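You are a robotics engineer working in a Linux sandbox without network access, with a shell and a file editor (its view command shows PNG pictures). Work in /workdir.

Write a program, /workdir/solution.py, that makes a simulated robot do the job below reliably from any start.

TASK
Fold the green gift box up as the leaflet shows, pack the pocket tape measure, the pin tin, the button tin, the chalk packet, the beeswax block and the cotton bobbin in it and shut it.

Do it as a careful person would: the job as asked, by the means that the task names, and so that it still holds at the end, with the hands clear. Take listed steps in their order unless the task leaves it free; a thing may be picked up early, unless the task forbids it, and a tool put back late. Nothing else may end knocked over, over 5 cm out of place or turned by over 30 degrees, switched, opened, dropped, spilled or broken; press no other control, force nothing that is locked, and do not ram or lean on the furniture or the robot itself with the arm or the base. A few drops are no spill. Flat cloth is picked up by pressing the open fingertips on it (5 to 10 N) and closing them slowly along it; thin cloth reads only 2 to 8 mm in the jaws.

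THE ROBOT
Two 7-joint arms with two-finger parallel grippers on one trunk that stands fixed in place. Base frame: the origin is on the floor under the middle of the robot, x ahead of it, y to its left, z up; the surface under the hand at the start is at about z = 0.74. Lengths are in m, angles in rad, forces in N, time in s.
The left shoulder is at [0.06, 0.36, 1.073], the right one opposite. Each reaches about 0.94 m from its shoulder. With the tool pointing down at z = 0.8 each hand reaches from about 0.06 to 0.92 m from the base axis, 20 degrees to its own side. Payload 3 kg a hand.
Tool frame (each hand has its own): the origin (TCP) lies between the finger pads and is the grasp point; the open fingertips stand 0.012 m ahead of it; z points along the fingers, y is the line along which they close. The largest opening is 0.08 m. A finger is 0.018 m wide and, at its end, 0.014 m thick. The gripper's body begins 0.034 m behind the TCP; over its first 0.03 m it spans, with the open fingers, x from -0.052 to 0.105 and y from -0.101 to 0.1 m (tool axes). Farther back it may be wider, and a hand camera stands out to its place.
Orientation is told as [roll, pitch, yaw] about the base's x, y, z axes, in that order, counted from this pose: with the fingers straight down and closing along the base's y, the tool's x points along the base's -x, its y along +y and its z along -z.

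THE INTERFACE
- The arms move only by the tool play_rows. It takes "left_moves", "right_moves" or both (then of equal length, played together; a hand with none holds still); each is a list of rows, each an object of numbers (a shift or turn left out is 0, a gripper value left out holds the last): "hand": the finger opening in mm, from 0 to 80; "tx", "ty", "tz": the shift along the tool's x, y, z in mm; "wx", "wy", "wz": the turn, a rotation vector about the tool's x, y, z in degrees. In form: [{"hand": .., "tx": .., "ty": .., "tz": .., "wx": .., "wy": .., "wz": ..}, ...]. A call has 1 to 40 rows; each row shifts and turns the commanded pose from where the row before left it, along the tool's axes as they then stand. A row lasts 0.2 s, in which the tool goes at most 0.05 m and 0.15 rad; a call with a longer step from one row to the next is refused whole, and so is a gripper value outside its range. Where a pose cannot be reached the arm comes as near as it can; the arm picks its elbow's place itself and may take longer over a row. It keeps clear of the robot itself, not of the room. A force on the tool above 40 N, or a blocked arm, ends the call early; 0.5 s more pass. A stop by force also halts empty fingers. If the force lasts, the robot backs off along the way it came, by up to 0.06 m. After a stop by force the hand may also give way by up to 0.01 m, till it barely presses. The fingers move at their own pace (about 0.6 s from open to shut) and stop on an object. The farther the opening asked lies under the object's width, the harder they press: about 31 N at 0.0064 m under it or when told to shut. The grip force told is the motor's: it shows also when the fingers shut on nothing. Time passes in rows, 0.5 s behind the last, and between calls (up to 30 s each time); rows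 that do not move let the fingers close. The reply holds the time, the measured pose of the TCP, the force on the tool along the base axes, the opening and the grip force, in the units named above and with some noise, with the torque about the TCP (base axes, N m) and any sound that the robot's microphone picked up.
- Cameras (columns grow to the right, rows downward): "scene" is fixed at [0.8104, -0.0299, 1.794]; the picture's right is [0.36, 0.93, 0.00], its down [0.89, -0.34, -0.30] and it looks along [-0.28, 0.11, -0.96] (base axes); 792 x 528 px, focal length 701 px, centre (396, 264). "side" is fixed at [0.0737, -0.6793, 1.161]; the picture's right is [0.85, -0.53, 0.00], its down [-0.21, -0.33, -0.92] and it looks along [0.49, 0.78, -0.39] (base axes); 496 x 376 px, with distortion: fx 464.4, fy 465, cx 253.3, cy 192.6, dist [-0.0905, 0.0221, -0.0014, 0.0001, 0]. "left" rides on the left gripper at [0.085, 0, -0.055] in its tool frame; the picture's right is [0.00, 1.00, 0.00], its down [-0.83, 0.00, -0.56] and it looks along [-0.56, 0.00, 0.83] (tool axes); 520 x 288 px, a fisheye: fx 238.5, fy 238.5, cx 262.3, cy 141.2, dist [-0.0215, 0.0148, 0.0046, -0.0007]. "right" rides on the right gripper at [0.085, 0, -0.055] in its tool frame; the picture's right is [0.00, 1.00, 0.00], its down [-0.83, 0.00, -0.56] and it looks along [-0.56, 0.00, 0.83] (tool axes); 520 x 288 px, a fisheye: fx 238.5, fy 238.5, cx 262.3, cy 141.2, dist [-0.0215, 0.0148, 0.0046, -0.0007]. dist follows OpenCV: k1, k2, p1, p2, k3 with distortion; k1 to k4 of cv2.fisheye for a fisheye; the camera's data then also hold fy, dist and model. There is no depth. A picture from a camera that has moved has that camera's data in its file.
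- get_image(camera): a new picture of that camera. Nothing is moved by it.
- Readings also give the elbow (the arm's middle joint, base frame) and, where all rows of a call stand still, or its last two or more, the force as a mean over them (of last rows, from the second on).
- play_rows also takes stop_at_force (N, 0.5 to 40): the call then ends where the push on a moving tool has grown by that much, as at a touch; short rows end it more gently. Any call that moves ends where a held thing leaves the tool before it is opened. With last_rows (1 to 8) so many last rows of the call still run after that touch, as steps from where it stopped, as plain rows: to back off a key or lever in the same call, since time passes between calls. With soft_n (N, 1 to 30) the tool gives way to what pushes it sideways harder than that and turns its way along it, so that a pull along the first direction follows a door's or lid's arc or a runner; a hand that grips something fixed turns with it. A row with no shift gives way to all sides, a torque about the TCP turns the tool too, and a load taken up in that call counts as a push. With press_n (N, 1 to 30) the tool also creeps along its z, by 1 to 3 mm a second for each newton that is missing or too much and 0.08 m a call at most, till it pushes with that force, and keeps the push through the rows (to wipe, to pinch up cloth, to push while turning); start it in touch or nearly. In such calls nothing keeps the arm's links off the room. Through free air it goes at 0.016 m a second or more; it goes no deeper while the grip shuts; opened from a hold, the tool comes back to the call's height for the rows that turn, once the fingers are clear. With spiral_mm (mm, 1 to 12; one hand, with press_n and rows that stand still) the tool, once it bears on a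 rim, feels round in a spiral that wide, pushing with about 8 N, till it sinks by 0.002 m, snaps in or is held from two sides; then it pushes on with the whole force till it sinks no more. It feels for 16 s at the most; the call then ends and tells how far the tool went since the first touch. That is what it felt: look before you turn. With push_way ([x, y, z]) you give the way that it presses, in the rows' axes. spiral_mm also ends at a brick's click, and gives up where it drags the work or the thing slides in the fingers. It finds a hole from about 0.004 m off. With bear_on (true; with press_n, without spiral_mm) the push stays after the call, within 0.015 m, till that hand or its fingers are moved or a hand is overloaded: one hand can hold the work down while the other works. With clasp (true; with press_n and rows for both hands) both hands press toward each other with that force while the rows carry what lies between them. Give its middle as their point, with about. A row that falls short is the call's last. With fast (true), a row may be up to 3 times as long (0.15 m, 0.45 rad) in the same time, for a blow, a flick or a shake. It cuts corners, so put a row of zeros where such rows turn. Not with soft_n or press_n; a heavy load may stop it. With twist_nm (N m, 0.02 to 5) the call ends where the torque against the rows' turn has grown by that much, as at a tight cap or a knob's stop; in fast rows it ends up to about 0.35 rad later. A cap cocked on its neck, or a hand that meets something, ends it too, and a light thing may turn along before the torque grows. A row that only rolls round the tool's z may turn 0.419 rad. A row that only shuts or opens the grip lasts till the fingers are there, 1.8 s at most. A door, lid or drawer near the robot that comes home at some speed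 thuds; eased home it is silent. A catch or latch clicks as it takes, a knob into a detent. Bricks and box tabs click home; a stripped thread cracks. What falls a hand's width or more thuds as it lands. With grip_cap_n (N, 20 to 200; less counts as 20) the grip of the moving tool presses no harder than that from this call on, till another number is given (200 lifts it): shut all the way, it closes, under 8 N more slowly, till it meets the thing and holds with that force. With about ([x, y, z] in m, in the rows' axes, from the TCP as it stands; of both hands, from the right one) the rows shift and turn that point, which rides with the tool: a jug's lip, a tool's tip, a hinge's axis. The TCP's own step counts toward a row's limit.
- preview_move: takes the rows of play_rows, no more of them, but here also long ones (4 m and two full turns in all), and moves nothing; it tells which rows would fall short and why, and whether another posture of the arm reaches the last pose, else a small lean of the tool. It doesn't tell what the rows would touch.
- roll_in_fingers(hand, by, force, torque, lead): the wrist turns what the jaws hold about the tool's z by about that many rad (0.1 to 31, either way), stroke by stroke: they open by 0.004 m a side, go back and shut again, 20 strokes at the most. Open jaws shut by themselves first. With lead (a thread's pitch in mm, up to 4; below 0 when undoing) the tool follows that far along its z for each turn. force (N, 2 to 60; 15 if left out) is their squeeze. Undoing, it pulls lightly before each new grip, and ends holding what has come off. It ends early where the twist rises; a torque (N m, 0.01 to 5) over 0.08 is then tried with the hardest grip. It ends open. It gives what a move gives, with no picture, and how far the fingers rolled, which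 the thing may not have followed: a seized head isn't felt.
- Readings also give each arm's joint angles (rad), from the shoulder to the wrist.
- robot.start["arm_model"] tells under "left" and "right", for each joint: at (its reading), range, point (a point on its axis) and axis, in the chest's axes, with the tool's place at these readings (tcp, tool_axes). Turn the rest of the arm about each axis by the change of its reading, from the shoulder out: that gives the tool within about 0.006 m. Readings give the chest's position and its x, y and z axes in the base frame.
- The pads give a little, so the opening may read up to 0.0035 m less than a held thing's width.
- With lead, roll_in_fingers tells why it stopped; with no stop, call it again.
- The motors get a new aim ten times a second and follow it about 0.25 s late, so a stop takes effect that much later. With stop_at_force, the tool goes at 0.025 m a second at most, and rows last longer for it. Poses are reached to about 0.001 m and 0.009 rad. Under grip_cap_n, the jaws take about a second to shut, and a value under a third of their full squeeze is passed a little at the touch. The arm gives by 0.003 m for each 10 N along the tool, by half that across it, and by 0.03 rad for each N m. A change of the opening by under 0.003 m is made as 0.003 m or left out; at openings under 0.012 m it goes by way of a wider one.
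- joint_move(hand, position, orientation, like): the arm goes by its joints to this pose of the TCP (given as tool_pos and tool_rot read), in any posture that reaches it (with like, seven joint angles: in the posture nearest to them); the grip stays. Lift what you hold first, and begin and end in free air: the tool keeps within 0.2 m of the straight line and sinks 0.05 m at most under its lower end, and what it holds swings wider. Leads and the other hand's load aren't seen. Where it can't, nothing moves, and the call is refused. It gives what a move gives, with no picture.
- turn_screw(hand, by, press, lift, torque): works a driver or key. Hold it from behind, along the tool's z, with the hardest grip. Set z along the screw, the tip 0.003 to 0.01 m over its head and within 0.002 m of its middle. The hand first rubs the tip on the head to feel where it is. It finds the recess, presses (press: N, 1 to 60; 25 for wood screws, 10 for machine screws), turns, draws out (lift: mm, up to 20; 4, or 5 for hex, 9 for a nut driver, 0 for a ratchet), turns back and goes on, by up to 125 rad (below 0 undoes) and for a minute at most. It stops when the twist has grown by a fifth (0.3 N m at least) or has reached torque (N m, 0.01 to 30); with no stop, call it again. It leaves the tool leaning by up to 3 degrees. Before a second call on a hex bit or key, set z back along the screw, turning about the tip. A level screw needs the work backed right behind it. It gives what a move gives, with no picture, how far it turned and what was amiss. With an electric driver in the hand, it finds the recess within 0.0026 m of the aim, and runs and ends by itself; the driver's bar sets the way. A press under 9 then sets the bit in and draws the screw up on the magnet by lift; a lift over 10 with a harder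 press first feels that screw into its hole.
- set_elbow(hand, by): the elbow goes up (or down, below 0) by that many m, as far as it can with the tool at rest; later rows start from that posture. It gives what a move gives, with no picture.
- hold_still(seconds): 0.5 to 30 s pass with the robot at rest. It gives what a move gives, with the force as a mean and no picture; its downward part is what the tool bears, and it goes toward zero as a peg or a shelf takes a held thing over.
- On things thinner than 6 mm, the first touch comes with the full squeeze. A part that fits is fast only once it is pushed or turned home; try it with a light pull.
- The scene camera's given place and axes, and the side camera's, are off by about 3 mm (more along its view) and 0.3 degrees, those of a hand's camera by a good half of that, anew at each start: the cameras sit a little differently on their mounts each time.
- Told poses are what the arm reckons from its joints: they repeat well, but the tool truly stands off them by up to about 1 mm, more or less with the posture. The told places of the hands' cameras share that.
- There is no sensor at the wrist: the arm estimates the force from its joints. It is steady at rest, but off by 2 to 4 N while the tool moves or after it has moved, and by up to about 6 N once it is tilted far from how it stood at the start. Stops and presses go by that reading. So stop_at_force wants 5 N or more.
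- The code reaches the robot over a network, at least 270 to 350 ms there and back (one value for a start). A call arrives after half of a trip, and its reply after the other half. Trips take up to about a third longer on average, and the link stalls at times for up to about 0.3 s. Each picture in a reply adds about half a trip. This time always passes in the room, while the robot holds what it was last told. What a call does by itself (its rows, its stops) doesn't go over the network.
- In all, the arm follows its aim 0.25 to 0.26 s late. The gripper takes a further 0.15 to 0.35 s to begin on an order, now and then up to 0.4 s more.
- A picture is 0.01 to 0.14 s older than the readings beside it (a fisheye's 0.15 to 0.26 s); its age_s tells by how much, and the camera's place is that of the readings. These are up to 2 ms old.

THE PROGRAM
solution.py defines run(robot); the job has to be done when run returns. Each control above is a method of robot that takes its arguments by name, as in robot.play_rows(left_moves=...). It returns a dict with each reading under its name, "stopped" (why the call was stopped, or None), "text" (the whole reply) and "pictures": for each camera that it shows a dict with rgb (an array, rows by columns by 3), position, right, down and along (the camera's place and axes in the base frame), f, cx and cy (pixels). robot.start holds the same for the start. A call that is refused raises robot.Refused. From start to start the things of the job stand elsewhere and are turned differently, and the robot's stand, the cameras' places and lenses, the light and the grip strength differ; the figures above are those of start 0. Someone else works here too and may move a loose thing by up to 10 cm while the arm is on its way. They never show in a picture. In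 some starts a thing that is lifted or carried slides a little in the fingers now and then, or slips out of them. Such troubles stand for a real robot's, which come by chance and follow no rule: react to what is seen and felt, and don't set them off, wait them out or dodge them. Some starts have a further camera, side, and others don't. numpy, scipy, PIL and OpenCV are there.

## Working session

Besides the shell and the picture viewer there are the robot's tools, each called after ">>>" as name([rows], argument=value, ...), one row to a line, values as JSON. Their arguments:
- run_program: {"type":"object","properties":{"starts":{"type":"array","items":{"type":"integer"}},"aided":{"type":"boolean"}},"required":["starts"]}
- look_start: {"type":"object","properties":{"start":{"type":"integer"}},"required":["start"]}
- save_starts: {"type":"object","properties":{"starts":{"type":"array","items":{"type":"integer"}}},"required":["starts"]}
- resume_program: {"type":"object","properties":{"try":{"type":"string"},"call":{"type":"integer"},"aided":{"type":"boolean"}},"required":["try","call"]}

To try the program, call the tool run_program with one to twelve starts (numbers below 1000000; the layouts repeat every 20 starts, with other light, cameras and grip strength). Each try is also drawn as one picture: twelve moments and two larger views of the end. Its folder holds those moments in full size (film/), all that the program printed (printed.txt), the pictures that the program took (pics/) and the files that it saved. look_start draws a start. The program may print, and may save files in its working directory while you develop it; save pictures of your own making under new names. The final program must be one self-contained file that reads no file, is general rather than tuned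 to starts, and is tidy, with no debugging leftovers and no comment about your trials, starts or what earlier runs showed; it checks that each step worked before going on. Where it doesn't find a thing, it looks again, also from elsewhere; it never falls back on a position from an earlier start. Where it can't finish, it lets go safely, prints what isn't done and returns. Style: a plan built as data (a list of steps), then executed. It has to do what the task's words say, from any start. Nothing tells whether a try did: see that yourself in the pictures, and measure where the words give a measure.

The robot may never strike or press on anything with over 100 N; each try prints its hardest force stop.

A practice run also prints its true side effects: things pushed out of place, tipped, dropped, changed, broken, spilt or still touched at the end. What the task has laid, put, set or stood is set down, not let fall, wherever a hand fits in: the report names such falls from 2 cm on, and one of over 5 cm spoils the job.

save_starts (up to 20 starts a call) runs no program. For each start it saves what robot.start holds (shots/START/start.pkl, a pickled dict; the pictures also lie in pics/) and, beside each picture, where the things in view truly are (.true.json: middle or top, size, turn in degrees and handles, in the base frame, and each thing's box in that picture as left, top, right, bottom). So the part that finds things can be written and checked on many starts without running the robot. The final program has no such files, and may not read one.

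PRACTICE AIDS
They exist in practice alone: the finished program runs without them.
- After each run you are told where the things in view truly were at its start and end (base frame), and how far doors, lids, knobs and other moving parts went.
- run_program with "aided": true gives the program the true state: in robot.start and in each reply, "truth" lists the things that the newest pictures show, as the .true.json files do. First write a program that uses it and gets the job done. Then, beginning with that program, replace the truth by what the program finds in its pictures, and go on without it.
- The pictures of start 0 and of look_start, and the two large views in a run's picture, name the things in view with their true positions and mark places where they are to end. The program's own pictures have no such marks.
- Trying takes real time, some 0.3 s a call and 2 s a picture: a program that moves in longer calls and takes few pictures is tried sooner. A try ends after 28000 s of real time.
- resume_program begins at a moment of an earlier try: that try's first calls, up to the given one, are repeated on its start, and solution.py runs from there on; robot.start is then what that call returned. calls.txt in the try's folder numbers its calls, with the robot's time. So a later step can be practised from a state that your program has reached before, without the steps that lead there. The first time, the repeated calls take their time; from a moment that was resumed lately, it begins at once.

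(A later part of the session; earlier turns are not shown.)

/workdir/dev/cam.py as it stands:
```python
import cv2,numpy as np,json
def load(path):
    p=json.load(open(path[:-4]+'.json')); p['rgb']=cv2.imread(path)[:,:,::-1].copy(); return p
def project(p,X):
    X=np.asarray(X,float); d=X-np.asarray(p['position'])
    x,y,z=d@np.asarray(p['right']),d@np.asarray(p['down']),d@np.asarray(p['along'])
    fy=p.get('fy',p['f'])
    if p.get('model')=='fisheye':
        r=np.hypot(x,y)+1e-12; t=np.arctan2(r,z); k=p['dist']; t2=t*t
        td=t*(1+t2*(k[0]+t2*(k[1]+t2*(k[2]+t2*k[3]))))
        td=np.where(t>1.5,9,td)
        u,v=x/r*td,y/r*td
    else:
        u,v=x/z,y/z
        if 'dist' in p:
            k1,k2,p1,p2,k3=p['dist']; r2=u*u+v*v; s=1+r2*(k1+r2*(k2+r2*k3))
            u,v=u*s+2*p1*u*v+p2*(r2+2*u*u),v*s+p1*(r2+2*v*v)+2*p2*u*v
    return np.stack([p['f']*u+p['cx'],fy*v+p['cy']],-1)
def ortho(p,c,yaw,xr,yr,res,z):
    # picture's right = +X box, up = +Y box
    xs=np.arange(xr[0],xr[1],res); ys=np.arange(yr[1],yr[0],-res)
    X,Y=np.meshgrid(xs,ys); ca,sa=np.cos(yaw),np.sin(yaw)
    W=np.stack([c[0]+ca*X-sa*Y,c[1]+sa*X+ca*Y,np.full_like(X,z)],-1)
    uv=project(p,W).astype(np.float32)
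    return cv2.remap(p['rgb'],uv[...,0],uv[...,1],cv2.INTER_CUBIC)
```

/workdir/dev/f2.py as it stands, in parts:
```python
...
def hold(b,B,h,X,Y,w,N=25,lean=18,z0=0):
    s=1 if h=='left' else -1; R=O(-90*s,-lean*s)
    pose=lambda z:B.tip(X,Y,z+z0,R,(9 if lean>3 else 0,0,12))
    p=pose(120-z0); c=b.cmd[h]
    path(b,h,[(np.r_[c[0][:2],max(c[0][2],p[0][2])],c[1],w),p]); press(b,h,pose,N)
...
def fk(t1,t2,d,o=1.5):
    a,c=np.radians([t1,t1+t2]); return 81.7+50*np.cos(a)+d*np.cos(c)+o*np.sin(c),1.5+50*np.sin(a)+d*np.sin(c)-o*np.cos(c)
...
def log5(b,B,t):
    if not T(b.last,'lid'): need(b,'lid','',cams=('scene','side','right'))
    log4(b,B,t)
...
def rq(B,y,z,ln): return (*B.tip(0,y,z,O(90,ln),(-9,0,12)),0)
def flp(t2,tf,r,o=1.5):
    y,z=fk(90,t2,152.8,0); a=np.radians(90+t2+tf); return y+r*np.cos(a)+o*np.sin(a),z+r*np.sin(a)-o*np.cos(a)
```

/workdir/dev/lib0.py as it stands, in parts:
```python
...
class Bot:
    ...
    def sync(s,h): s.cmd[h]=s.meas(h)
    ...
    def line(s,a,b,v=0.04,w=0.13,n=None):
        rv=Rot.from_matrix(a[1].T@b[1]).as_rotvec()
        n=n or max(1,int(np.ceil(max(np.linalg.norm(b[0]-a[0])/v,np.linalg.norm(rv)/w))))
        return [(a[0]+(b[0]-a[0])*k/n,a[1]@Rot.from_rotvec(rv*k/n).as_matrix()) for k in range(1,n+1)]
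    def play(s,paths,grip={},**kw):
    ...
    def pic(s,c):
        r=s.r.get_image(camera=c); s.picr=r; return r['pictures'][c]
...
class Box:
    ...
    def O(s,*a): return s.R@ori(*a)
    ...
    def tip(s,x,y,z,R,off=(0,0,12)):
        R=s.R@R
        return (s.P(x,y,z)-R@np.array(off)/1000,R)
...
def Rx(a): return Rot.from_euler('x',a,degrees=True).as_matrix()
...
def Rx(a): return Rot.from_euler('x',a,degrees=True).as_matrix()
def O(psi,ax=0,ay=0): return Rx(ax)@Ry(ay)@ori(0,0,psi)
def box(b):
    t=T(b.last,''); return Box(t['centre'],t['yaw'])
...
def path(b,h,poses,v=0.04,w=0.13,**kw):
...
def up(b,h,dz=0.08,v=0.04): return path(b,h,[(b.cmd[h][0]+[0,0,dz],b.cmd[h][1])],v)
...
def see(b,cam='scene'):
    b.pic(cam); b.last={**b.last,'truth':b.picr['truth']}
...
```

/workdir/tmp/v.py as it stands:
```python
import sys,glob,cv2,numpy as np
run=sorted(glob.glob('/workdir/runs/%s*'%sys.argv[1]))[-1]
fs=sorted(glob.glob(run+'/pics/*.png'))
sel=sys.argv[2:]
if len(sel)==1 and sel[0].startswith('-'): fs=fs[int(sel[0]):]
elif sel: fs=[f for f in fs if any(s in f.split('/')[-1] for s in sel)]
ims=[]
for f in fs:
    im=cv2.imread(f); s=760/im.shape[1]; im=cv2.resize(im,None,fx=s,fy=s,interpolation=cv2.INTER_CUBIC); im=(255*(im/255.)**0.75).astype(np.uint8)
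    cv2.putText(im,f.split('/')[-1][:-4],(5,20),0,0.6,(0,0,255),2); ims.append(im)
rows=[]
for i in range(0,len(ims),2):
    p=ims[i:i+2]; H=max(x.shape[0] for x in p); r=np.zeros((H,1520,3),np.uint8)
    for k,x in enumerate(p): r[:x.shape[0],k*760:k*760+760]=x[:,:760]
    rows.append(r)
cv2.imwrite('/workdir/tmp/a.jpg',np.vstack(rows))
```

>>> resume_program(try="057_start11", call=208, aided=true)

```text
start 11: the program ran to its end; ended at 709 s after 81 calls; force stops 0; side effects: gift box flap is still touched; picture: runs/059_start11/film.png
truly, at the start (base frame, m): green gift box middle [0.501, 0.095, 0.741], turned 2.0 degrees; pocket tape measure middle [0.587, -0.342, 0.749], turned -22.0 degrees; green gift box inside top [0.501, 0.097, 0.743], turned 2.0 degrees; pin tin middle [0.53, -0.19, 0.748], turned 149.0 degrees; button tin middle [0.464, -0.265, 0.749], turned -102.0 degrees; chalk packet middle [0.452, -0.161, 0.748], turned 87.0 degrees; beeswax block middle [0.666, -0.098, 0.749], turned 93.0 degrees; cotton bobbin middle [0.708, -0.276, 0.749], turned 39.0 degrees; green gift box right back ear middle [0.614, 0.205, 0.741], turned to 0.0 degrees (shut 90.0, open 0.0); green gift box right side middle [0.618, 0.099, 0.741], turned to 0.0 degrees (shut 90.0, open 0.0); green gift box back wall middle [0.497, 0.202, 0.741], turned to -0.0 degrees (shut 90.0, open 0.0); green gift box right lid wing middle [0.6, 0.31, 0.741], turned to 0.0 degrees (shut 90.0, open 0.0); green gift box right front ear middle [0.621, -0.008, 0.741], turned to -0.0 degrees (shut 90.0, open 0.0); green gift box lid middle [0.494, 0.304, 0.741], turned to 0.0 degrees (shut 90.0, open 0.0); green gift box front wall middle [0.504, -0.011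, 0.741], turned to -0.0 degrees (shut 90.0, open 0.0); green gift box wall top middle [0.505, -0.04, 0.741], turned to -0.0 degrees (shut 90.0, open 0.0)
truly, at the end (base frame, m): green gift box middle [0.513, 0.105, 0.741], turned 2.0 degrees; pocket tape measure middle [0.462, 0.072, 0.752], turned -23.0 degrees; green gift box inside top [0.513, 0.107, 0.743], turned 2.0 degrees; pin tin middle [0.453, 0.138, 0.751], turned -88.0 degrees; button tin middle [0.567, 0.073, 0.752], turned -97.0 degrees; chalk packet middle [0.567, 0.142, 0.751], turned 91.0 degrees; beeswax block middle [0.511, 0.145, 0.752], turned 92.0 degrees; cotton bobbin middle [0.516, 0.081, 0.752], turned 41.0 degrees; green gift box lid flap middle [0.514, 0.079, 0.912], turned to 24.0 degrees (shut 90.0, open 0.0); green gift box lid middle [0.511, 0.149, 0.847], turned to 57.2 degrees (shut 90.0, open 0.0); green gift box left lid wing middle [0.426, 0.129, 0.836], turned to 91.6 degrees (shut 90.0, open 0.0); green gift box right lid wing middle [0.598, 0.135, 0.836], turned to 92.1 degrees (shut 90.0, open 0.0); green gift box wall top middle [0.516, 0.027, 0.792], turned to 85.8 degrees (shut 90.0, open 0.0); green gift box inner wall middle [0.515, 0.031, 0.767], turned to 93.4 degrees (shut 90.0, open 0.0); green gift box front wall middle [0.516, 0.023, 0.767], turned to 89.4 degrees (shut 90.0, open 0.0); green gift box left side middle [0.421, 0.102, 0.767], turned to 89.3 degrees (shut 90.0, open 0.0)
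truly, parts that move: green gift box right back ear turns from 90 (shut) to 0 (open) degrees: 0 at the start, 0 to 90 on the way, 88.4 at the end; green gift box right side turns from 90 (shut) to 0 (open) degrees: 0 at the start, 0 to 89.2 on the way, 89.1 at the end; green gift box back wall turns from 90 (shut) to 0 (open) degrees: -0 at the start, -0 to 90.5 on the way, 74.7 at the end; green gift box right lid wing turns from 90 (shut) to 0 (open) degrees: 0 at the start, 0 to 157.5 on the way, 92.1 at the end; green gift box right front ear turns from 90 (shut) to 0 (open) degrees: -0 at the start, -0 to -0 on the way, -0 at the end; green gift box lid turns from 90 (shut) to 0 (open) degrees: 0 at the start, 0 to 88.3 on the way, 57.2 at the end; green gift box front wall turns from 90 (shut) to 0 (open) degrees: -0 at the start, -0 to 90.5 on the way, 89.4 at the end; green gift box wall top turns from 90 (shut) to 0 (open) degrees: -0 at the start, -0 to 85.8 on the way, 85.8 at the end
pin tin 37.4 [0.0, -0.0, 1.0] [-58.0, 35.0, 11.0] -88.0 0 [0.0, 0.0, 1.0]
button tin 43.6 [-2.0, -0.0, 0.0] [53.0, -32.0, 12.0] -97.0 0 [0.0, 0.0, 1.0]
chalk packet 39.2 [2.0, 1.0, -1.0] [55.0, 36.0, 11.0] 92.0 0 [1.0, -0.0, 1.0]
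beeswax block 29.2 [-0.0, 1.0, 0.0] [-2.0, 40.0, 12.0] 92.0 0 [0.0, 0.0, 1.0]
cotton bobbin 34.9 [-2.0, 1.0, 0.0] [2.0, -22.0, 12.0] 41.0 0 [0.0, 0.0, 1.0]
press right [-3.0, -2.0, 16.0] [0.6, 0.4, 3.4] 2.4 
broken B91 L35 f52 w93 w92 s89 s89 [-1, 1, 1] [-3, 1, 16] [0.0, 0.0, 2.0]
Roff B91 L34 f52 w93 w92 e90 e90 [-1, 1, 1] [1, -1, 1] [-0.0, -1.0, 1.0]
68 B91 L68 f52 w93 w92 s89 [0, 2, 1] [1, 0, 0] [-1.0, -6.0, 1.0]
d 113.41050321703108
(52, 32) B91 L68 f54 w93 w92 s89 s89 [0, 1, 1] [1, -2, -1] [-0.0, -1.0, 1.0]
(65, 31) B88 L70 f63 w93 w92 s89 s89 [0, 1, 1] [0, -1, 0] [0.0, 0.0, 1.0]
(80, 29.5) B86 L74 f69 w93 w92 s89 s89 [0, 1, 1] [-1, -2, -1] [0.0, 2.0, 1.0]
(95, 28) B85 L75 f74 w92 w92 s89 s89 [0, 1, 1] [2, -3, 0] [0.0, 6.0, 1.0]
(108, 26) B85 L75 f75 w92 w92 s89 s89 [0, 2, 1] [1, -3, -1] [0.0, 10.0, 1.0]
(72, 24) B86 L80 f61 w92 w92 s89 s89 [0, 1, 0] [0, -2, 0] [0.0, 13.0, 1.0]
(76, 20.5) B87 L83 f54 w92 w92 s89 s89 [0, 1, -1] [-1, 0, -2] [0.0, 13.0, 1.0]
Rback B87 L83 f54 w92 w92 e89 e89 s89 s89 [0, 0, -1] [1, 0, -2] [0.0, 13.0, 1.0]
80 B90 L84 f52 w92 w92 e90 e90 s89 s89 [0, 0, 0] [1, 2, -2] [0.0, 13.0, 1.0]
85 B91 L86 f32 w92 w92 e90 e90 s89 s89 [-1, 1, 4] [-1, 1, -2] [0.0, 13.0, 1.0]
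90 B90 L88 f5 w92 w92 e90 e90 s89 s89 [-7, 3, 21] [-1, 1, -2] [0.0, 13.0, 1.0]
held B91 L88 f4 w92 w92 e90 e90 s89 s89 [-6, 2, 21] [-1, 1, -2] [0.0, 13.0, 1.0]
up B88 L79 f20 w92 w92 e90 e90 s89 s89 [-1, 0, 1] [-1, 1, -2] [0.0, 13.0, 1.0]
end B75 L57 f24 w92 w92 e88 e88 s89 s89 [-2, -1, 0] [1, 0, 0] [0.0, 13.0, 1.0]
```

```bash
cd /workdir; grep -n get_image runs/059_start11/calls.txt | tail -6; cat >> dev/f2.py <<'E'
def l0(B,y,z,ln,w=0,inner=0):
    """left hand, psi 0, leaning ln toward +Y; the -Y finger's outer (or inner) tip edge is at (y,z)"""
    return (*B.tip(0,y,z,Rx(-ln)@O(0),(0,-w/2-14*(1-inner),12)),w)
E
cat > dev/e40.py <<'E'
def run(robot):
    b=Bot(robot); see(b,'scene'); B=box(b); h='left'
    hold(b,B,'right',0,-79,70,N=15,lean=22,z0=50)
    path(b,h,[l0(B,320,170,20),l0(B,290,120,45),l0(B,*fk(30,6,128),52)])
    path(b,h,[l0(B,*fk(t1,t2,d),ln) for t1,t2,d,ln in ((50,8,128,50),(70,10,128,40),(90,14,128,30),(91,34,128,20))],v=0.008); log5(b,B,'broken')
    b.sync('right'); c=b.cmd['right']; path(b,'right',[(c[0]+B.R@[0,-0.003,0.008],c[1]),(c[0]+B.R@[0,-0.15,0.02],c[1])],v=0.015); b.sync('right'); log5(b,B,'Roff')
    path(b,h,[l0(B,*fk(90,t2,128),20) for t2 in range(38,69,5)],v=0.005); log5(b,B,68)
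    path(b,h,[l0(B,*fk(90,69,114),24,0,1)],v=0.003); log5(b,B,'roll')
    path(b,h,[l0(B,*fk(90,69,114-w*0.1),24,w,1) for w in range(4,81,4)]); log5(b,B,'open')
    D=72
    path(b,h,[l0(B,*fk(90,69,D+20),18,80,1),l0(B,*fk(90,69,D-8),18,80,1),l0(B,*fk(90,69,D-8),30,80,1),l0(B,*fk(90,69,D),30,80,1)],v=0.005); log5(b,B,'back')
    path(b,'right',[rq(B,-150,130,35),rq(B,*flp(69,52,32,14),35)]); b.pic('left')
    for tf,r in ((52,32),(65,31),(80,29.5),(95,28),(108,26)):
        path(b,'right',[rq(B,*flp(69,tf,r),35)],v=0.003); log5(b,B,(tf,r))
    for t2,r in ((72,24),(76,20.5)):
        b.play({'right':b.line(b.cmd['right'],rq(B,*flp(t2,108,r),35),n=5),'left':b.line(b.cmd['left'],l0(B,*fk(90,t2,D-(t2-69)*0.45),30,80,1),n=5)}); log5(b,B,(t2,r))
    b.pic('side')
    path(b,'right',[rq(B,-90,72,35)],v=0.005); log5(b,B,'Rback'); path(b,'right',[rq(B,-200,130,35)])
    for t2 in (80,85,90,92):
        path(b,h,[l0(B,*fk(90,t2,D-3),28,80,1)],v=0.004); log5(b,B,t2)
        if b.last['left_force'][2]>12: break
    b.last=b.r.hold_still(seconds=6); log5(b,B,'held')
    c=b.cmd[h]; path(b,h,[(c[0]+B.R@[0,0.01,0.02],c[1])],v=0.005); log5(b,B,'up'); up(b,h,0.12); b.last=b.r.hold_still(seconds=20); log5(b,B,'end'); b.pic('side')
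E
cat dev/lib0.py dev/f2.py dev/e40.py > solution.py
```

```text
209:209 523.0 s get_image
261:261 629.4 s get_image
269:269 655.2 s get_image
271:271 657.8 s get_image
279:279 669.2 s get_image
289:289 708.5 s get_image
```

```bash
cd /workdir; python3 - <<'E'
s=open('dev/e40.py').read()
i=s.index("    path(b,h,[l0(B,*fk(90,69,114),24"); j=s.index("    path(b,'right',[rq(B,-150,130,35)")
s=s[:i]+'''    path(b,h,[l0(B,*fk(90,69,128),15)]+[l0(B,*fk(90,69,128-w*0.62),15,w) for w in range(4,81,4)]); log5(b,B,'open')
    def cap(t2,dy=0):
        be=np.radians(90-t2); ro=np.degrees(be+np.arcsin((1.5-(2.6+dy)*np.sin(be)+12.8*np.cos(be))/80))
        return (*B.tip(0,84.3+dy,38.7,Rx(-ro)@O(0),(0,40,12)),80)
    path(b,h,[l0(B,*fk(90,69,64),21,80,1),cap(69,7),cap(69)],v=0.004,w=0.03); log5(b,B,'back')
'''+s[j:]
s=s.replace("l0(B,*fk(90,t2,D-(t2-69)*0.45),30,80,1)","cap(t2)").replace("l0(B,*fk(90,t2,D-3),28,80,1)","cap(t2)")
open('dev/e40.py','w').write(s)
E
cat dev/lib0.py dev/f2.py dev/e40.py > solution.py
```

```text
(no output)
```

>>> resume_program(try="059_start11", call=261, aided=true)

```text
start 11: the program ran to its end; ended at 719 s after 31 calls; force stops 0; side effects: none; picture: runs/060_start11/film.png
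truly, at the start (base frame, m): green gift box middle [0.501, 0.095, 0.741], turned 2.0 degrees; pocket tape measure middle [0.587, -0.342, 0.749], turned -22.0 degrees; green gift box inside top [0.501, 0.097, 0.743], turned 2.0 degrees; pin tin middle [0.53, -0.19, 0.748], turned 149.0 degrees; button tin middle [0.464, -0.265, 0.749], turned -102.0 degrees; chalk packet middle [0.452, -0.161, 0.748], turned 87.0 degrees; beeswax block middle [0.666, -0.098, 0.749], turned 93.0 degrees; cotton bobbin middle [0.708, -0.276, 0.749], turned 39.0 degrees; green gift box right back ear middle [0.614, 0.205, 0.741], turned to 0.0 degrees (shut 90.0, open 0.0); green gift box right side middle [0.618, 0.099, 0.741], turned to 0.0 degrees (shut 90.0, open 0.0); green gift box back wall middle [0.497, 0.202, 0.741], turned to -0.0 degrees (shut 90.0, open 0.0); green gift box right lid wing middle [0.6, 0.31, 0.741], turned to 0.0 degrees (shut 90.0, open 0.0); green gift box right front ear middle [0.621, -0.008, 0.741], turned to -0.0 degrees (shut 90.0, open 0.0); green gift box lid middle [0.494, 0.304, 0.741], turned to 0.0 degrees (shut 90.0, open 0.0); green gift box front wall middle [0.504, -0.011, 0.741], turned to -0.0 degrees (shut 90.0, open 0.0); green gift box wall top middle [0.505, -0.04, 0.741], turned to -0.0 degrees (shut 90.0, open 0.0)
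truly, at the end (base frame, m): green gift box lid middle [0.511, 0.102, 0.789], turned to 94.2 degrees (shut 90.0, open 0.0); green gift box wall top middle [0.515, 0.016, 0.792], turned to 85.7 degrees (shut 90.0, open 0.0); green gift box front wall middle [0.515, 0.013, 0.767], turned to 89.4 degrees (shut 90.0, open 0.0); green gift box back wall middle [0.509, 0.177, 0.767], turned to 87.6 degrees (shut 90.0, open 0.0); green gift box inner wall middle [0.514, 0.02, 0.767], turned to 93.5 degrees (shut 90.0, open 0.0); green gift box lid flap middle [0.514, 0.025, 0.766], turned to 85.6 degrees (shut 90.0, open 0.0); green gift box left back ear middle [0.445, 0.171, 0.767], turned to 89.4 degrees (shut 90.0, open 0.0); green gift box left lid wing middle [0.425, 0.096, 0.77], turned to 91.1 degrees (shut 90.0, open 0.0); green gift box right side middle [0.603, 0.098, 0.767], turned to 89.5 degrees (shut 90.0, open 0.0); green gift box left side middle [0.42, 0.091, 0.767], turned to 89.5 degrees (shut 90.0, open 0.0); leaflet middle [0.896, 0.062, 0.873], turned -76.0 degrees
truly, parts that move: green gift box right back ear turns from 90 (shut) to 0 (open) degrees: 0 at the start, 0 to 85.4 on the way, 85.3 at the end; green gift box right side turns from 90 (shut) to 0 (open) degrees: 0 at the start, 0 to 89.5 on the way, 89.5 at the end; green gift box back wall turns from 90 (shut) to 0 (open) degrees: -0 at the start, -0 to 90.5 on the way, 87.6 at the end; green gift box right lid wing turns from 90 (shut) to 0 (open) degrees: 0 at the start, 0 to 92.6 on the way, 92.6 at the end; green gift box right front ear turns from 90 (shut) to 0 (open) degrees: -0 at the start, -0 to -0 on the way, -0 at the end; green gift box lid turns from 90 (shut) to 0 (open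) degrees: 0 at the start, 0 to 94.2 on the way, 94.2 at the end; green gift box front wall turns from 90 (shut) to 0 (open) degrees: -0 at the start, -0 to 90.3 on the way, 89.4 at the end; green gift box wall top turns from 90 (shut) to 0 (open) degrees: -0 at the start, -0 to 85.7 on the way, 85.7 at the end
press right [1.0, -1.0, 15.0] [0.1, -0.1, 3.4] 2.4 
broken B91 L34 f53 w92 s89 s89 [-1, 1, 0] [-1, -1, 16] [0.0, 0.0, 2.0]
Roff B91 L34 f53 w92 e90 s89 [-1, 0, 0] [0, 0, -1] [0.0, 0.0, 1.0]
68 B91 L67 f53 w92 s89 s89 [-1, 0, 1] [0, 0, -1] [-0.0, -5.0, 1.0]
open B88 L68 f53 w92 e89 s89 s89 [0, 0, 2] [0, 0, -1] [-0.0, -13.0, 1.0]
back B91 L62 w92 e90 s89 s89 [-2, 0, 0] [1, 0, 0] [-2.0, -18.0, 1.0]
(52, 32) B85 L71 f74 w92 e89 s89 [-1, -1, -2] [-1, -3, 0] [-2.0, -15.0, 1.0]
(65, 31) B86 L73 f77 w92 e89 s89 [-2, 0, -1] [0, -2, 2] [-1.0, -10.0, 1.0]
(80, 29.5) B86 L74 f80 w92 e89 s89 [-1, 1, -1] [0, -3, -1] [-2.0, -4.0, 1.0]
(95, 28) B86 L75 f88 w92 e89 s89 [-1, 1, -1] [-1, -2, 1] [-2.0, -1.0, 1.0]
(108, 26) B85 L75 f97 w92 e89 s89 [-1, 2, -2] [1, -4, 0] [-2.0, -1.0, 1.0]
(72, 24) B86 L77 f96 w92 e89 s89 [-1, 3, -1] [-1, -3, -2] [-2.0, 0.0, 1.0]
(76, 20.5) B87 L81 f95 w91 e89 s89 [-1, 4, 0] [1, -4, 0] [-2.0, 0.0, 1.0]
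Rback B86 L81 f92 w91 e89 s89 s89 [0, 1, 0] [1, -1, -2] [-2.0, -2.0, 1.0]
80 B86 L84 f92 w91 e89 s89 s89 [-1, 2, 1] [0, -1, -1] [-2.0, -3.0, 1.0]
85 B87 L88 f90 w91 e89 s89 s89 [-1, 2, 1] [0, -2, -2] [-2.0, -3.0, 1.0]
90 B87 L93 f87 w91 e89 s89 s89 [-1, 2, 1] [0, -1, 0] [-2.0, -3.0, 1.0]
92 B87 L94 f86 w91 e90 s89 s89 [-2, 1, 2] [0, -1, 0] [-2.0, -3.0, 1.0]
held B87 L94 f86 w91 e89 s90 s90 [-2, 1, 1] [0, -1, 0] [-2.0, -3.0, 1.0]
up B87 L94 f86 w91 e89 s90 s90 [-1, -1, 0] [-1, -2, 0] [-2.0, -3.0, 1.0]
end B87 L94 f86 w91 e89 s90 s90 [0, 0, 0] [0, -1, -2] [-2.0, -3.0, 1.0]
```

```bash
cd /workdir; python3 tmp/v.py 060 -3
```

```text
(no output)
```

View /workdir/tmp/a.jpg

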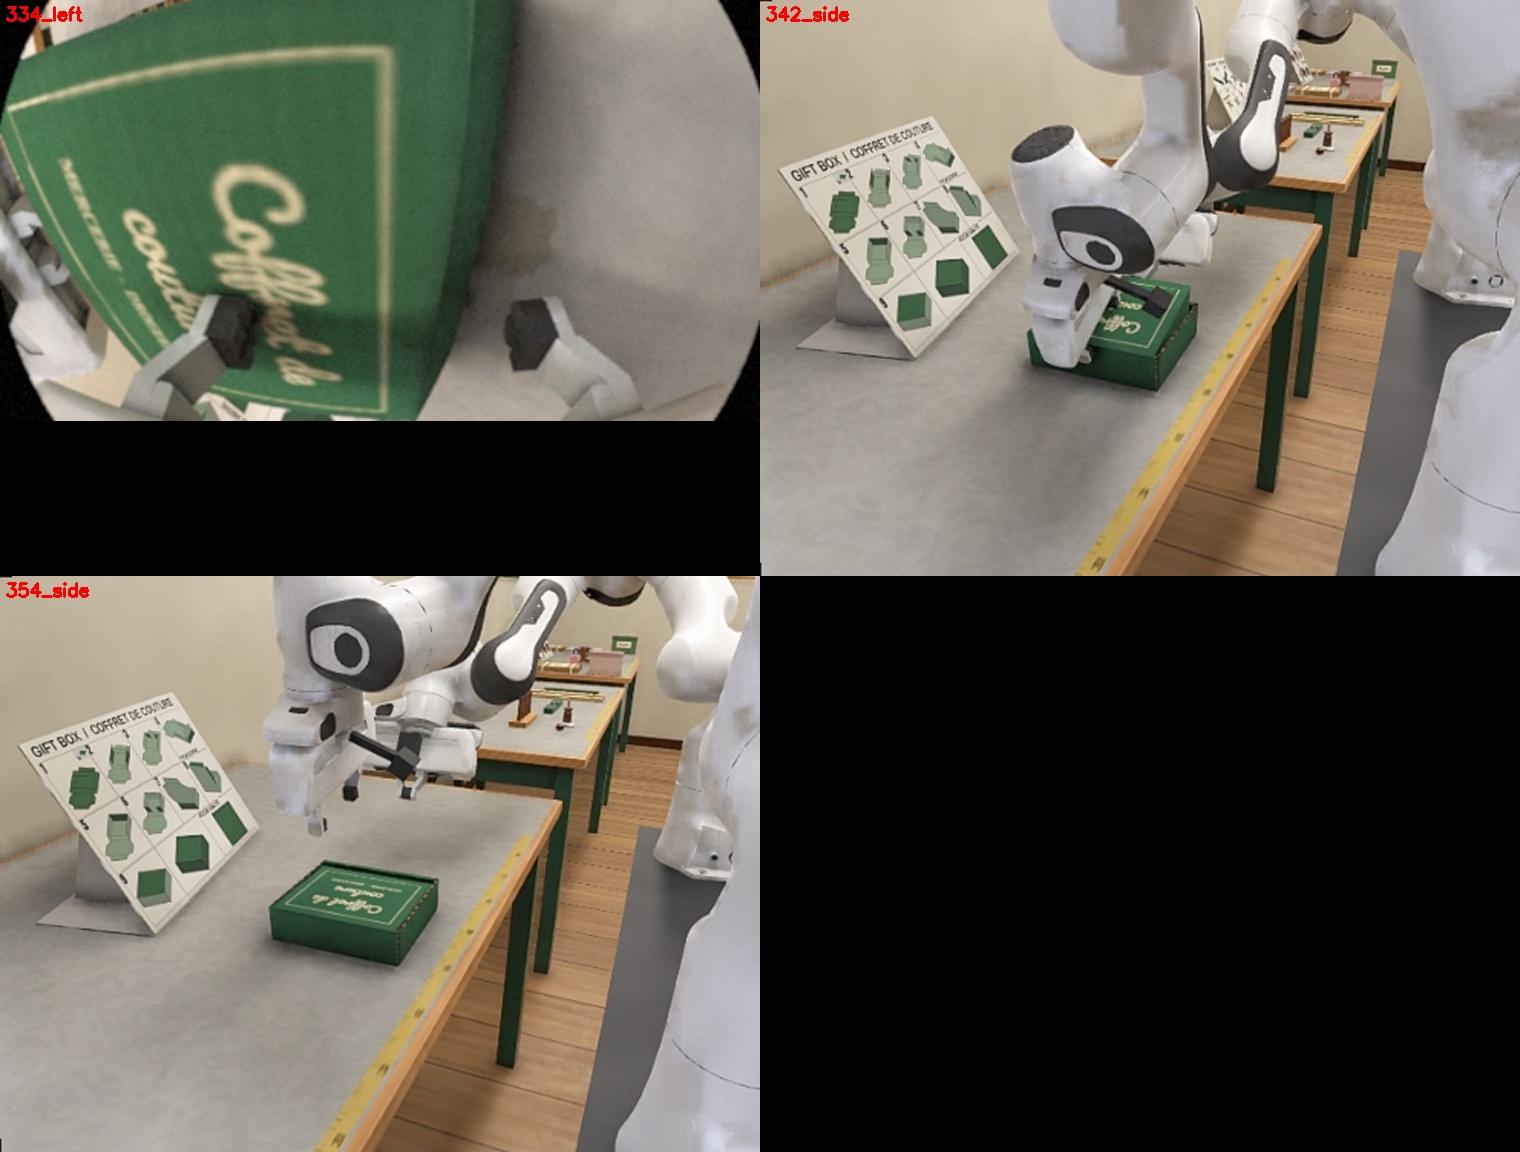

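```bash
cd /workdir; cat tmp/maps.py; python3 - <<'E'
import json,pickle,numpy as np
for s in range(20):
    T={}
    for c in ('scene','side','left','right'):
        t=json.load(open(f'shots/{s}/pics/000_{c}.true.json')); t=t if isinstance(t,list) else t.get('things',t)
        for x in t: T[x['name']]=x
    st=pickle.load(open(f'shots/{s}/start.pkl','rb'))
    b=T['green gift box']; l=T.get('leaflet')
    print(s,b['centre'],b['yaw'],b['foot_top_z'],l and (l['centre'],l['yaw'],l['size']),np.round(st['pictures']['scene']['position'],2).tolist(),[k for k in T if 'gift' not in k and k not in('pocket tape measure','pin tin','button tin','chalk packet','beeswax block','cotton bobbin','leaflet')])
E
```

```text
import sys; sys.path.insert(0,'dev')
from cam import *
out=[]
for s in range(20):
    p=load(f'shots/{s}/pics/000_scene.png')
    im=ortho(p,[0,0],-np.pi/2,(-0.75,0.5),(0.15,1.1),0.0032,0.74).copy()
    f=lambda x,y:(int((0.75-y)/0.0032),int((1.1-x)/0.0032))
    for x in (0.3,0.5,0.7,0.9): cv2.line(im,f(x,0.75),f(x,-0.5),(255,255,0),1)
    for y in (-0.2,0,0.2,0.4): cv2.line(im,f(0.15,y),f(1.1,y),(255,255,0) if y else (255,0,0),1)
    cv2.putText(im,str(s),(5,25),0,0.8,(255,0,0),2); out.append(im)
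cv2.imwrite('tmp/a.jpg',np.vstack([np.hstack(out[i:i+5]) for i in range(0,20,5)])[:,:,::-1])
0 [0.57, 0.203, 0.741] -6.0 [0.74, 0.743] None [0.81, -0.03, 1.79] []
1 [0.545, 0.175, 0.741] 32.0 [0.74, 0.743] None [0.26, -0.06, 1.87] []
2 [0.576, 0.108, 0.741] 1.0 [0.74, 0.743] ([0.844, 0.187, 0.873], -79.0, [0.42, 0.193, 0.265]) [0.39, -0.31, 1.75] []
3 [0.625, 0.158, 0.741] 13.0 [0.74, 0.743] ([0.911, 0.253, 0.873], -83.0, [0.42, 0.193, 0.265]) [0.29, -0.19, 2.09] []
4 [0.505, 0.113, 0.741] -20.0 [0.74, 0.743] None [0.92, 0.13, 1.78] []
5 [0.588, 0.19, 0.741] -24.0 [0.74, 0.743] None [0.89, 0.09, 1.84] []
6 [0.466, 0.037, 0.741] 12.0 [0.74, 0.743] ([0.759, 0.191, 0.873], -79.0, [0.42, 0.193, 0.265]) [0.31, -0.12, 1.79] []
7 [0.569, 0.038, 0.741] 1.0 [0.74, 0.743] None [0.83, 0.07, 1.75] []
8 [0.39, 0.113, 0.741] 7.0 [0.74, 0.743] None [0.13, -0.14, 1.74] []
9 [0.563, 0.165, 0.741] 25.0 [0.74, 0.743] None [0.81, 0.4, 2.11] []
10 [0.541, 0.23, 0.741] -50.0 [0.74, 0.743] None [0.42, 0.28, 1.86] []
11 [0.501, 0.095, 0.741] 2.0 [0.74, 0.743] None [0.36, -0.3, 1.74] []
12 [0.486, 0.119, 0.741] 23.0 [0.74, 0.743] ([0.898, 0.053, 0.873], -75.0, [0.42, 0.193, 0.265]) [0.4, -0.13, 1.85] []
13 [0.602, 0.271, 0.741] 30.0 [0.74, 0.743] None [0.89, 0.28, 1.83] []
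14 [0.477, 0.194, 0.741] 17.0 [0.74, 0.743] None [0.01, -0.13, 2.06] []
15 [0.637, 0.104, 0.741] 8.0 [0.74, 0.743] ([0.905, 0.13, 0.873], -84.0, [0.42, 0.193, 0.265]) [0.13, -0.02, 1.78] []
16 [0.509, 0.208, 0.741] 19.0 [0.74, 0.743] ([0.771, 0.28, 0.873], -83.0, [0.42, 0.193, 0.265]) [0.34, -0.05, 1.82] []
17 [0.465, 0.271, 0.741] -9.0 [0.74, 0.743] None [0.13, -0.02, 2.04] []
18 [0.569, 0.183, 0.741] 12.0 [0.74, 0.743] None [0.5, 0.24, 2.16] []
19 [0.464, 0.167, 0.741] 8.0 [0.74, 0.743] None [0.3, -0.17, 1.8] []
```

```bash
cd /workdir; python3 tmp/maps.py
```

```text
(no output)
```

View /workdir/tmp/a.jpg

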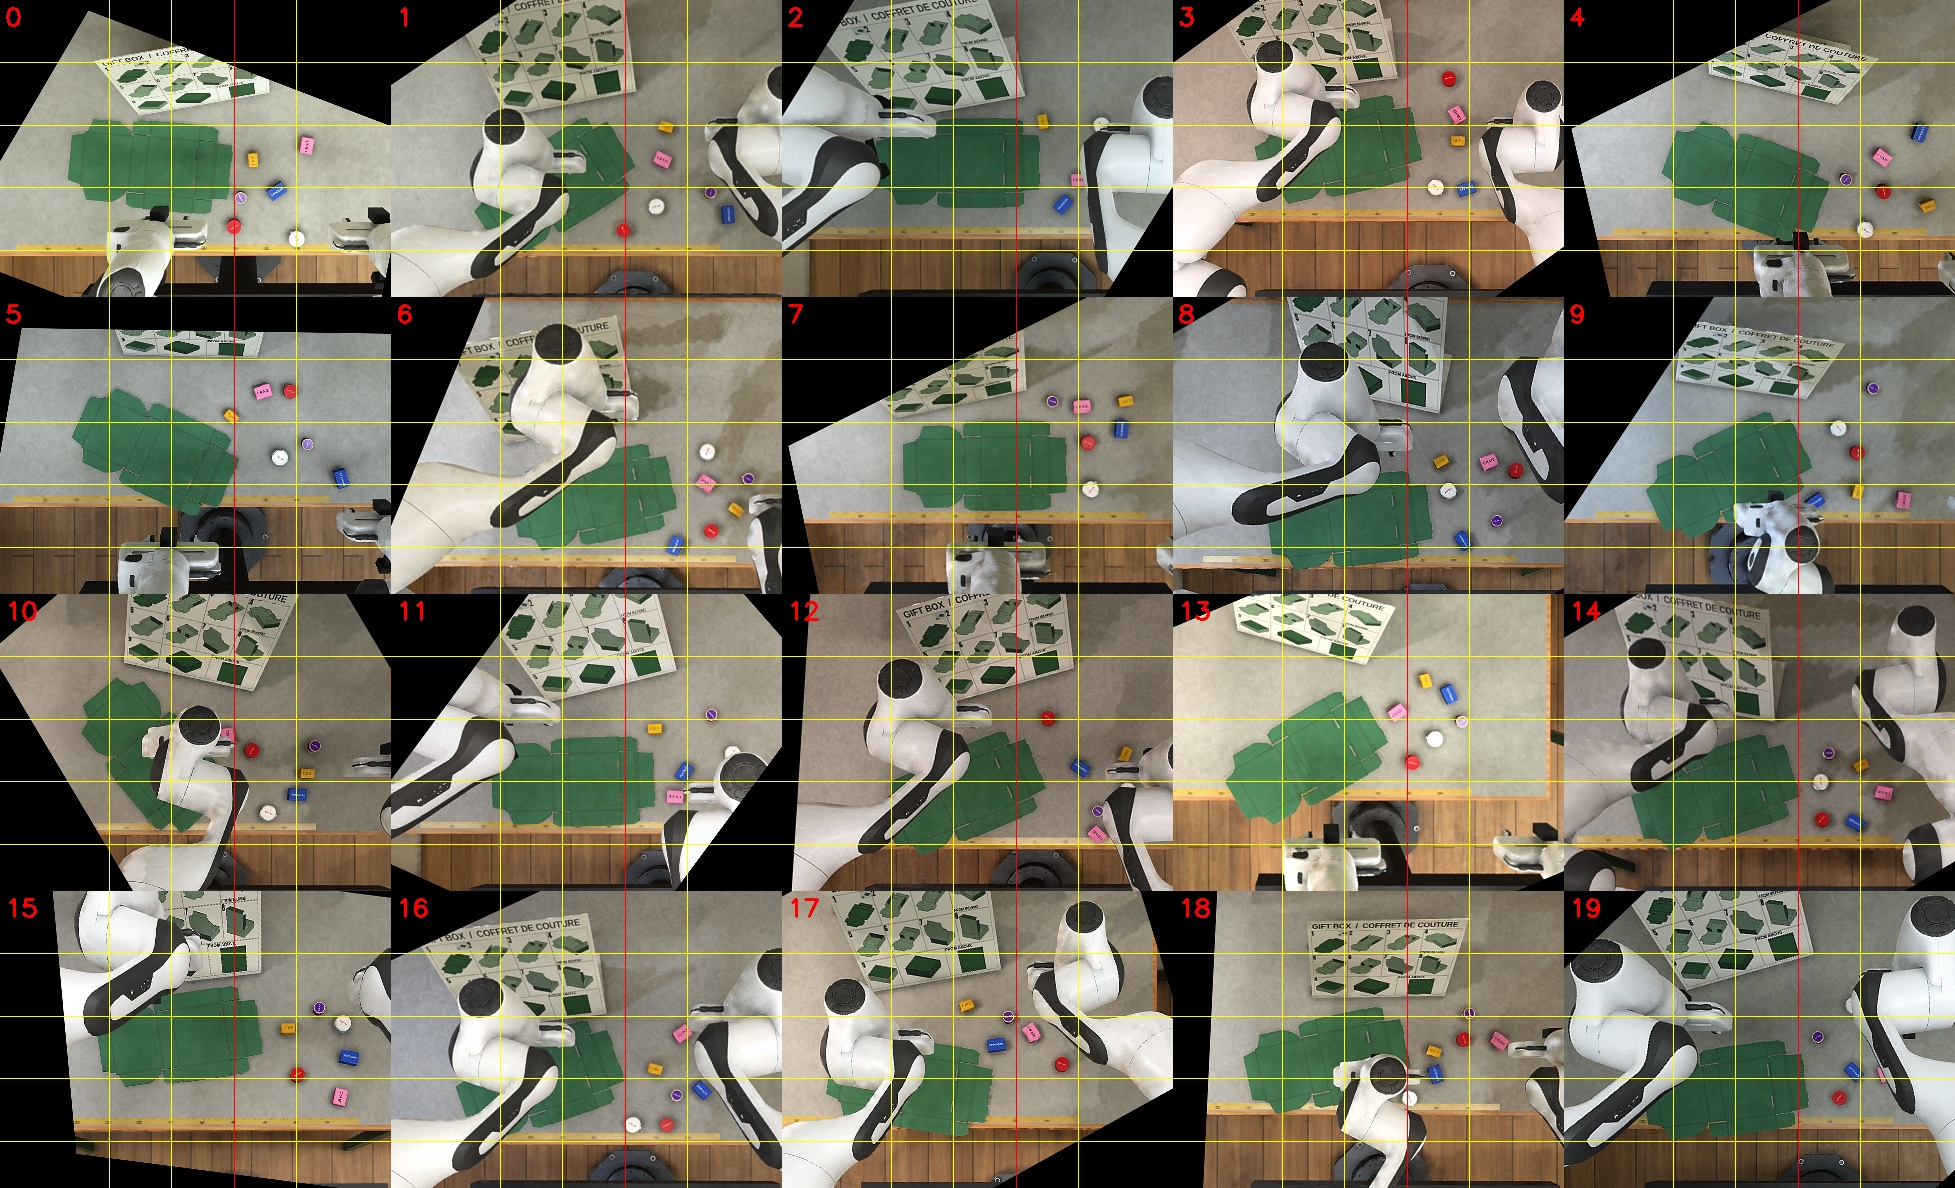

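```bash
cd /workdir; ls runs/0[34]*/pics/*_{right,left}.png runs/05*/pics/*_{right,left}.png 2>/dev/null | awk -F/ '{printf "%s/%s ",substr($2,1,3),$4}' | cut -c1-1500; python3 - <<'E'
import cv2,numpy as np,glob
fs=['shots/11/pics/000_left.png',glob.glob('runs/054*/pics/*_right.png')[-1],glob.glob('runs/04[1-4]*/pics/*_right.png')[0],glob.glob('runs/047*/pics/*_left.png')[0] if glob.glob('runs/047*/pics/*_left.png') else glob.glob('runs/051*/pics/*_left.png')[0]]
ims=[cv2.resize(cv2.imread(f),None,fx=1.6,fy=1.6,interpolation=cv2.INTER_CUBIC) for f in fs]
cv2.imwrite('tmp/a.jpg',np.vstack([np.hstack(ims[:2]),np.hstack(ims[2:])]))
E
```

```text
030/000_left.png 030/000_right.png 030/000_left.png 030/000_right.png 031/000_left.png 031/000_right.png 032/000_left.png 032/000_right.png 033/000_left.png 033/000_right.png 034/000_left.png 034/000_right.png 035/000_left.png 035/000_right.png 036/065_right.png 036/066_left.png 036/075_right.png 036/076_left.png 037/056_right.png 037/078_right.png 038/080_right.png 038/098_left.png 038/099_right.png 039/057_right.png 040/057_right.png 041/057_right.png 041/111_right.png 042/086_right.png 042/113_right.png 043/106_right.png 043/115_left.png 043/116_right.png 044/126_right.png 044/137_right.png 045/141_right.png 046/173_left.png 046/181_left.png 046/182_right.png 047/142_right.png 048/230_left.png 051/258_left.png 052/275_right.png 052/279_right.png 052/283_right.png 054/286_right.png 054/291_right.png 054/358_right.png 054/362_right.png 055/365_right.png 056/366_right.png 058/325_right.png 059/329_right.png 
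```

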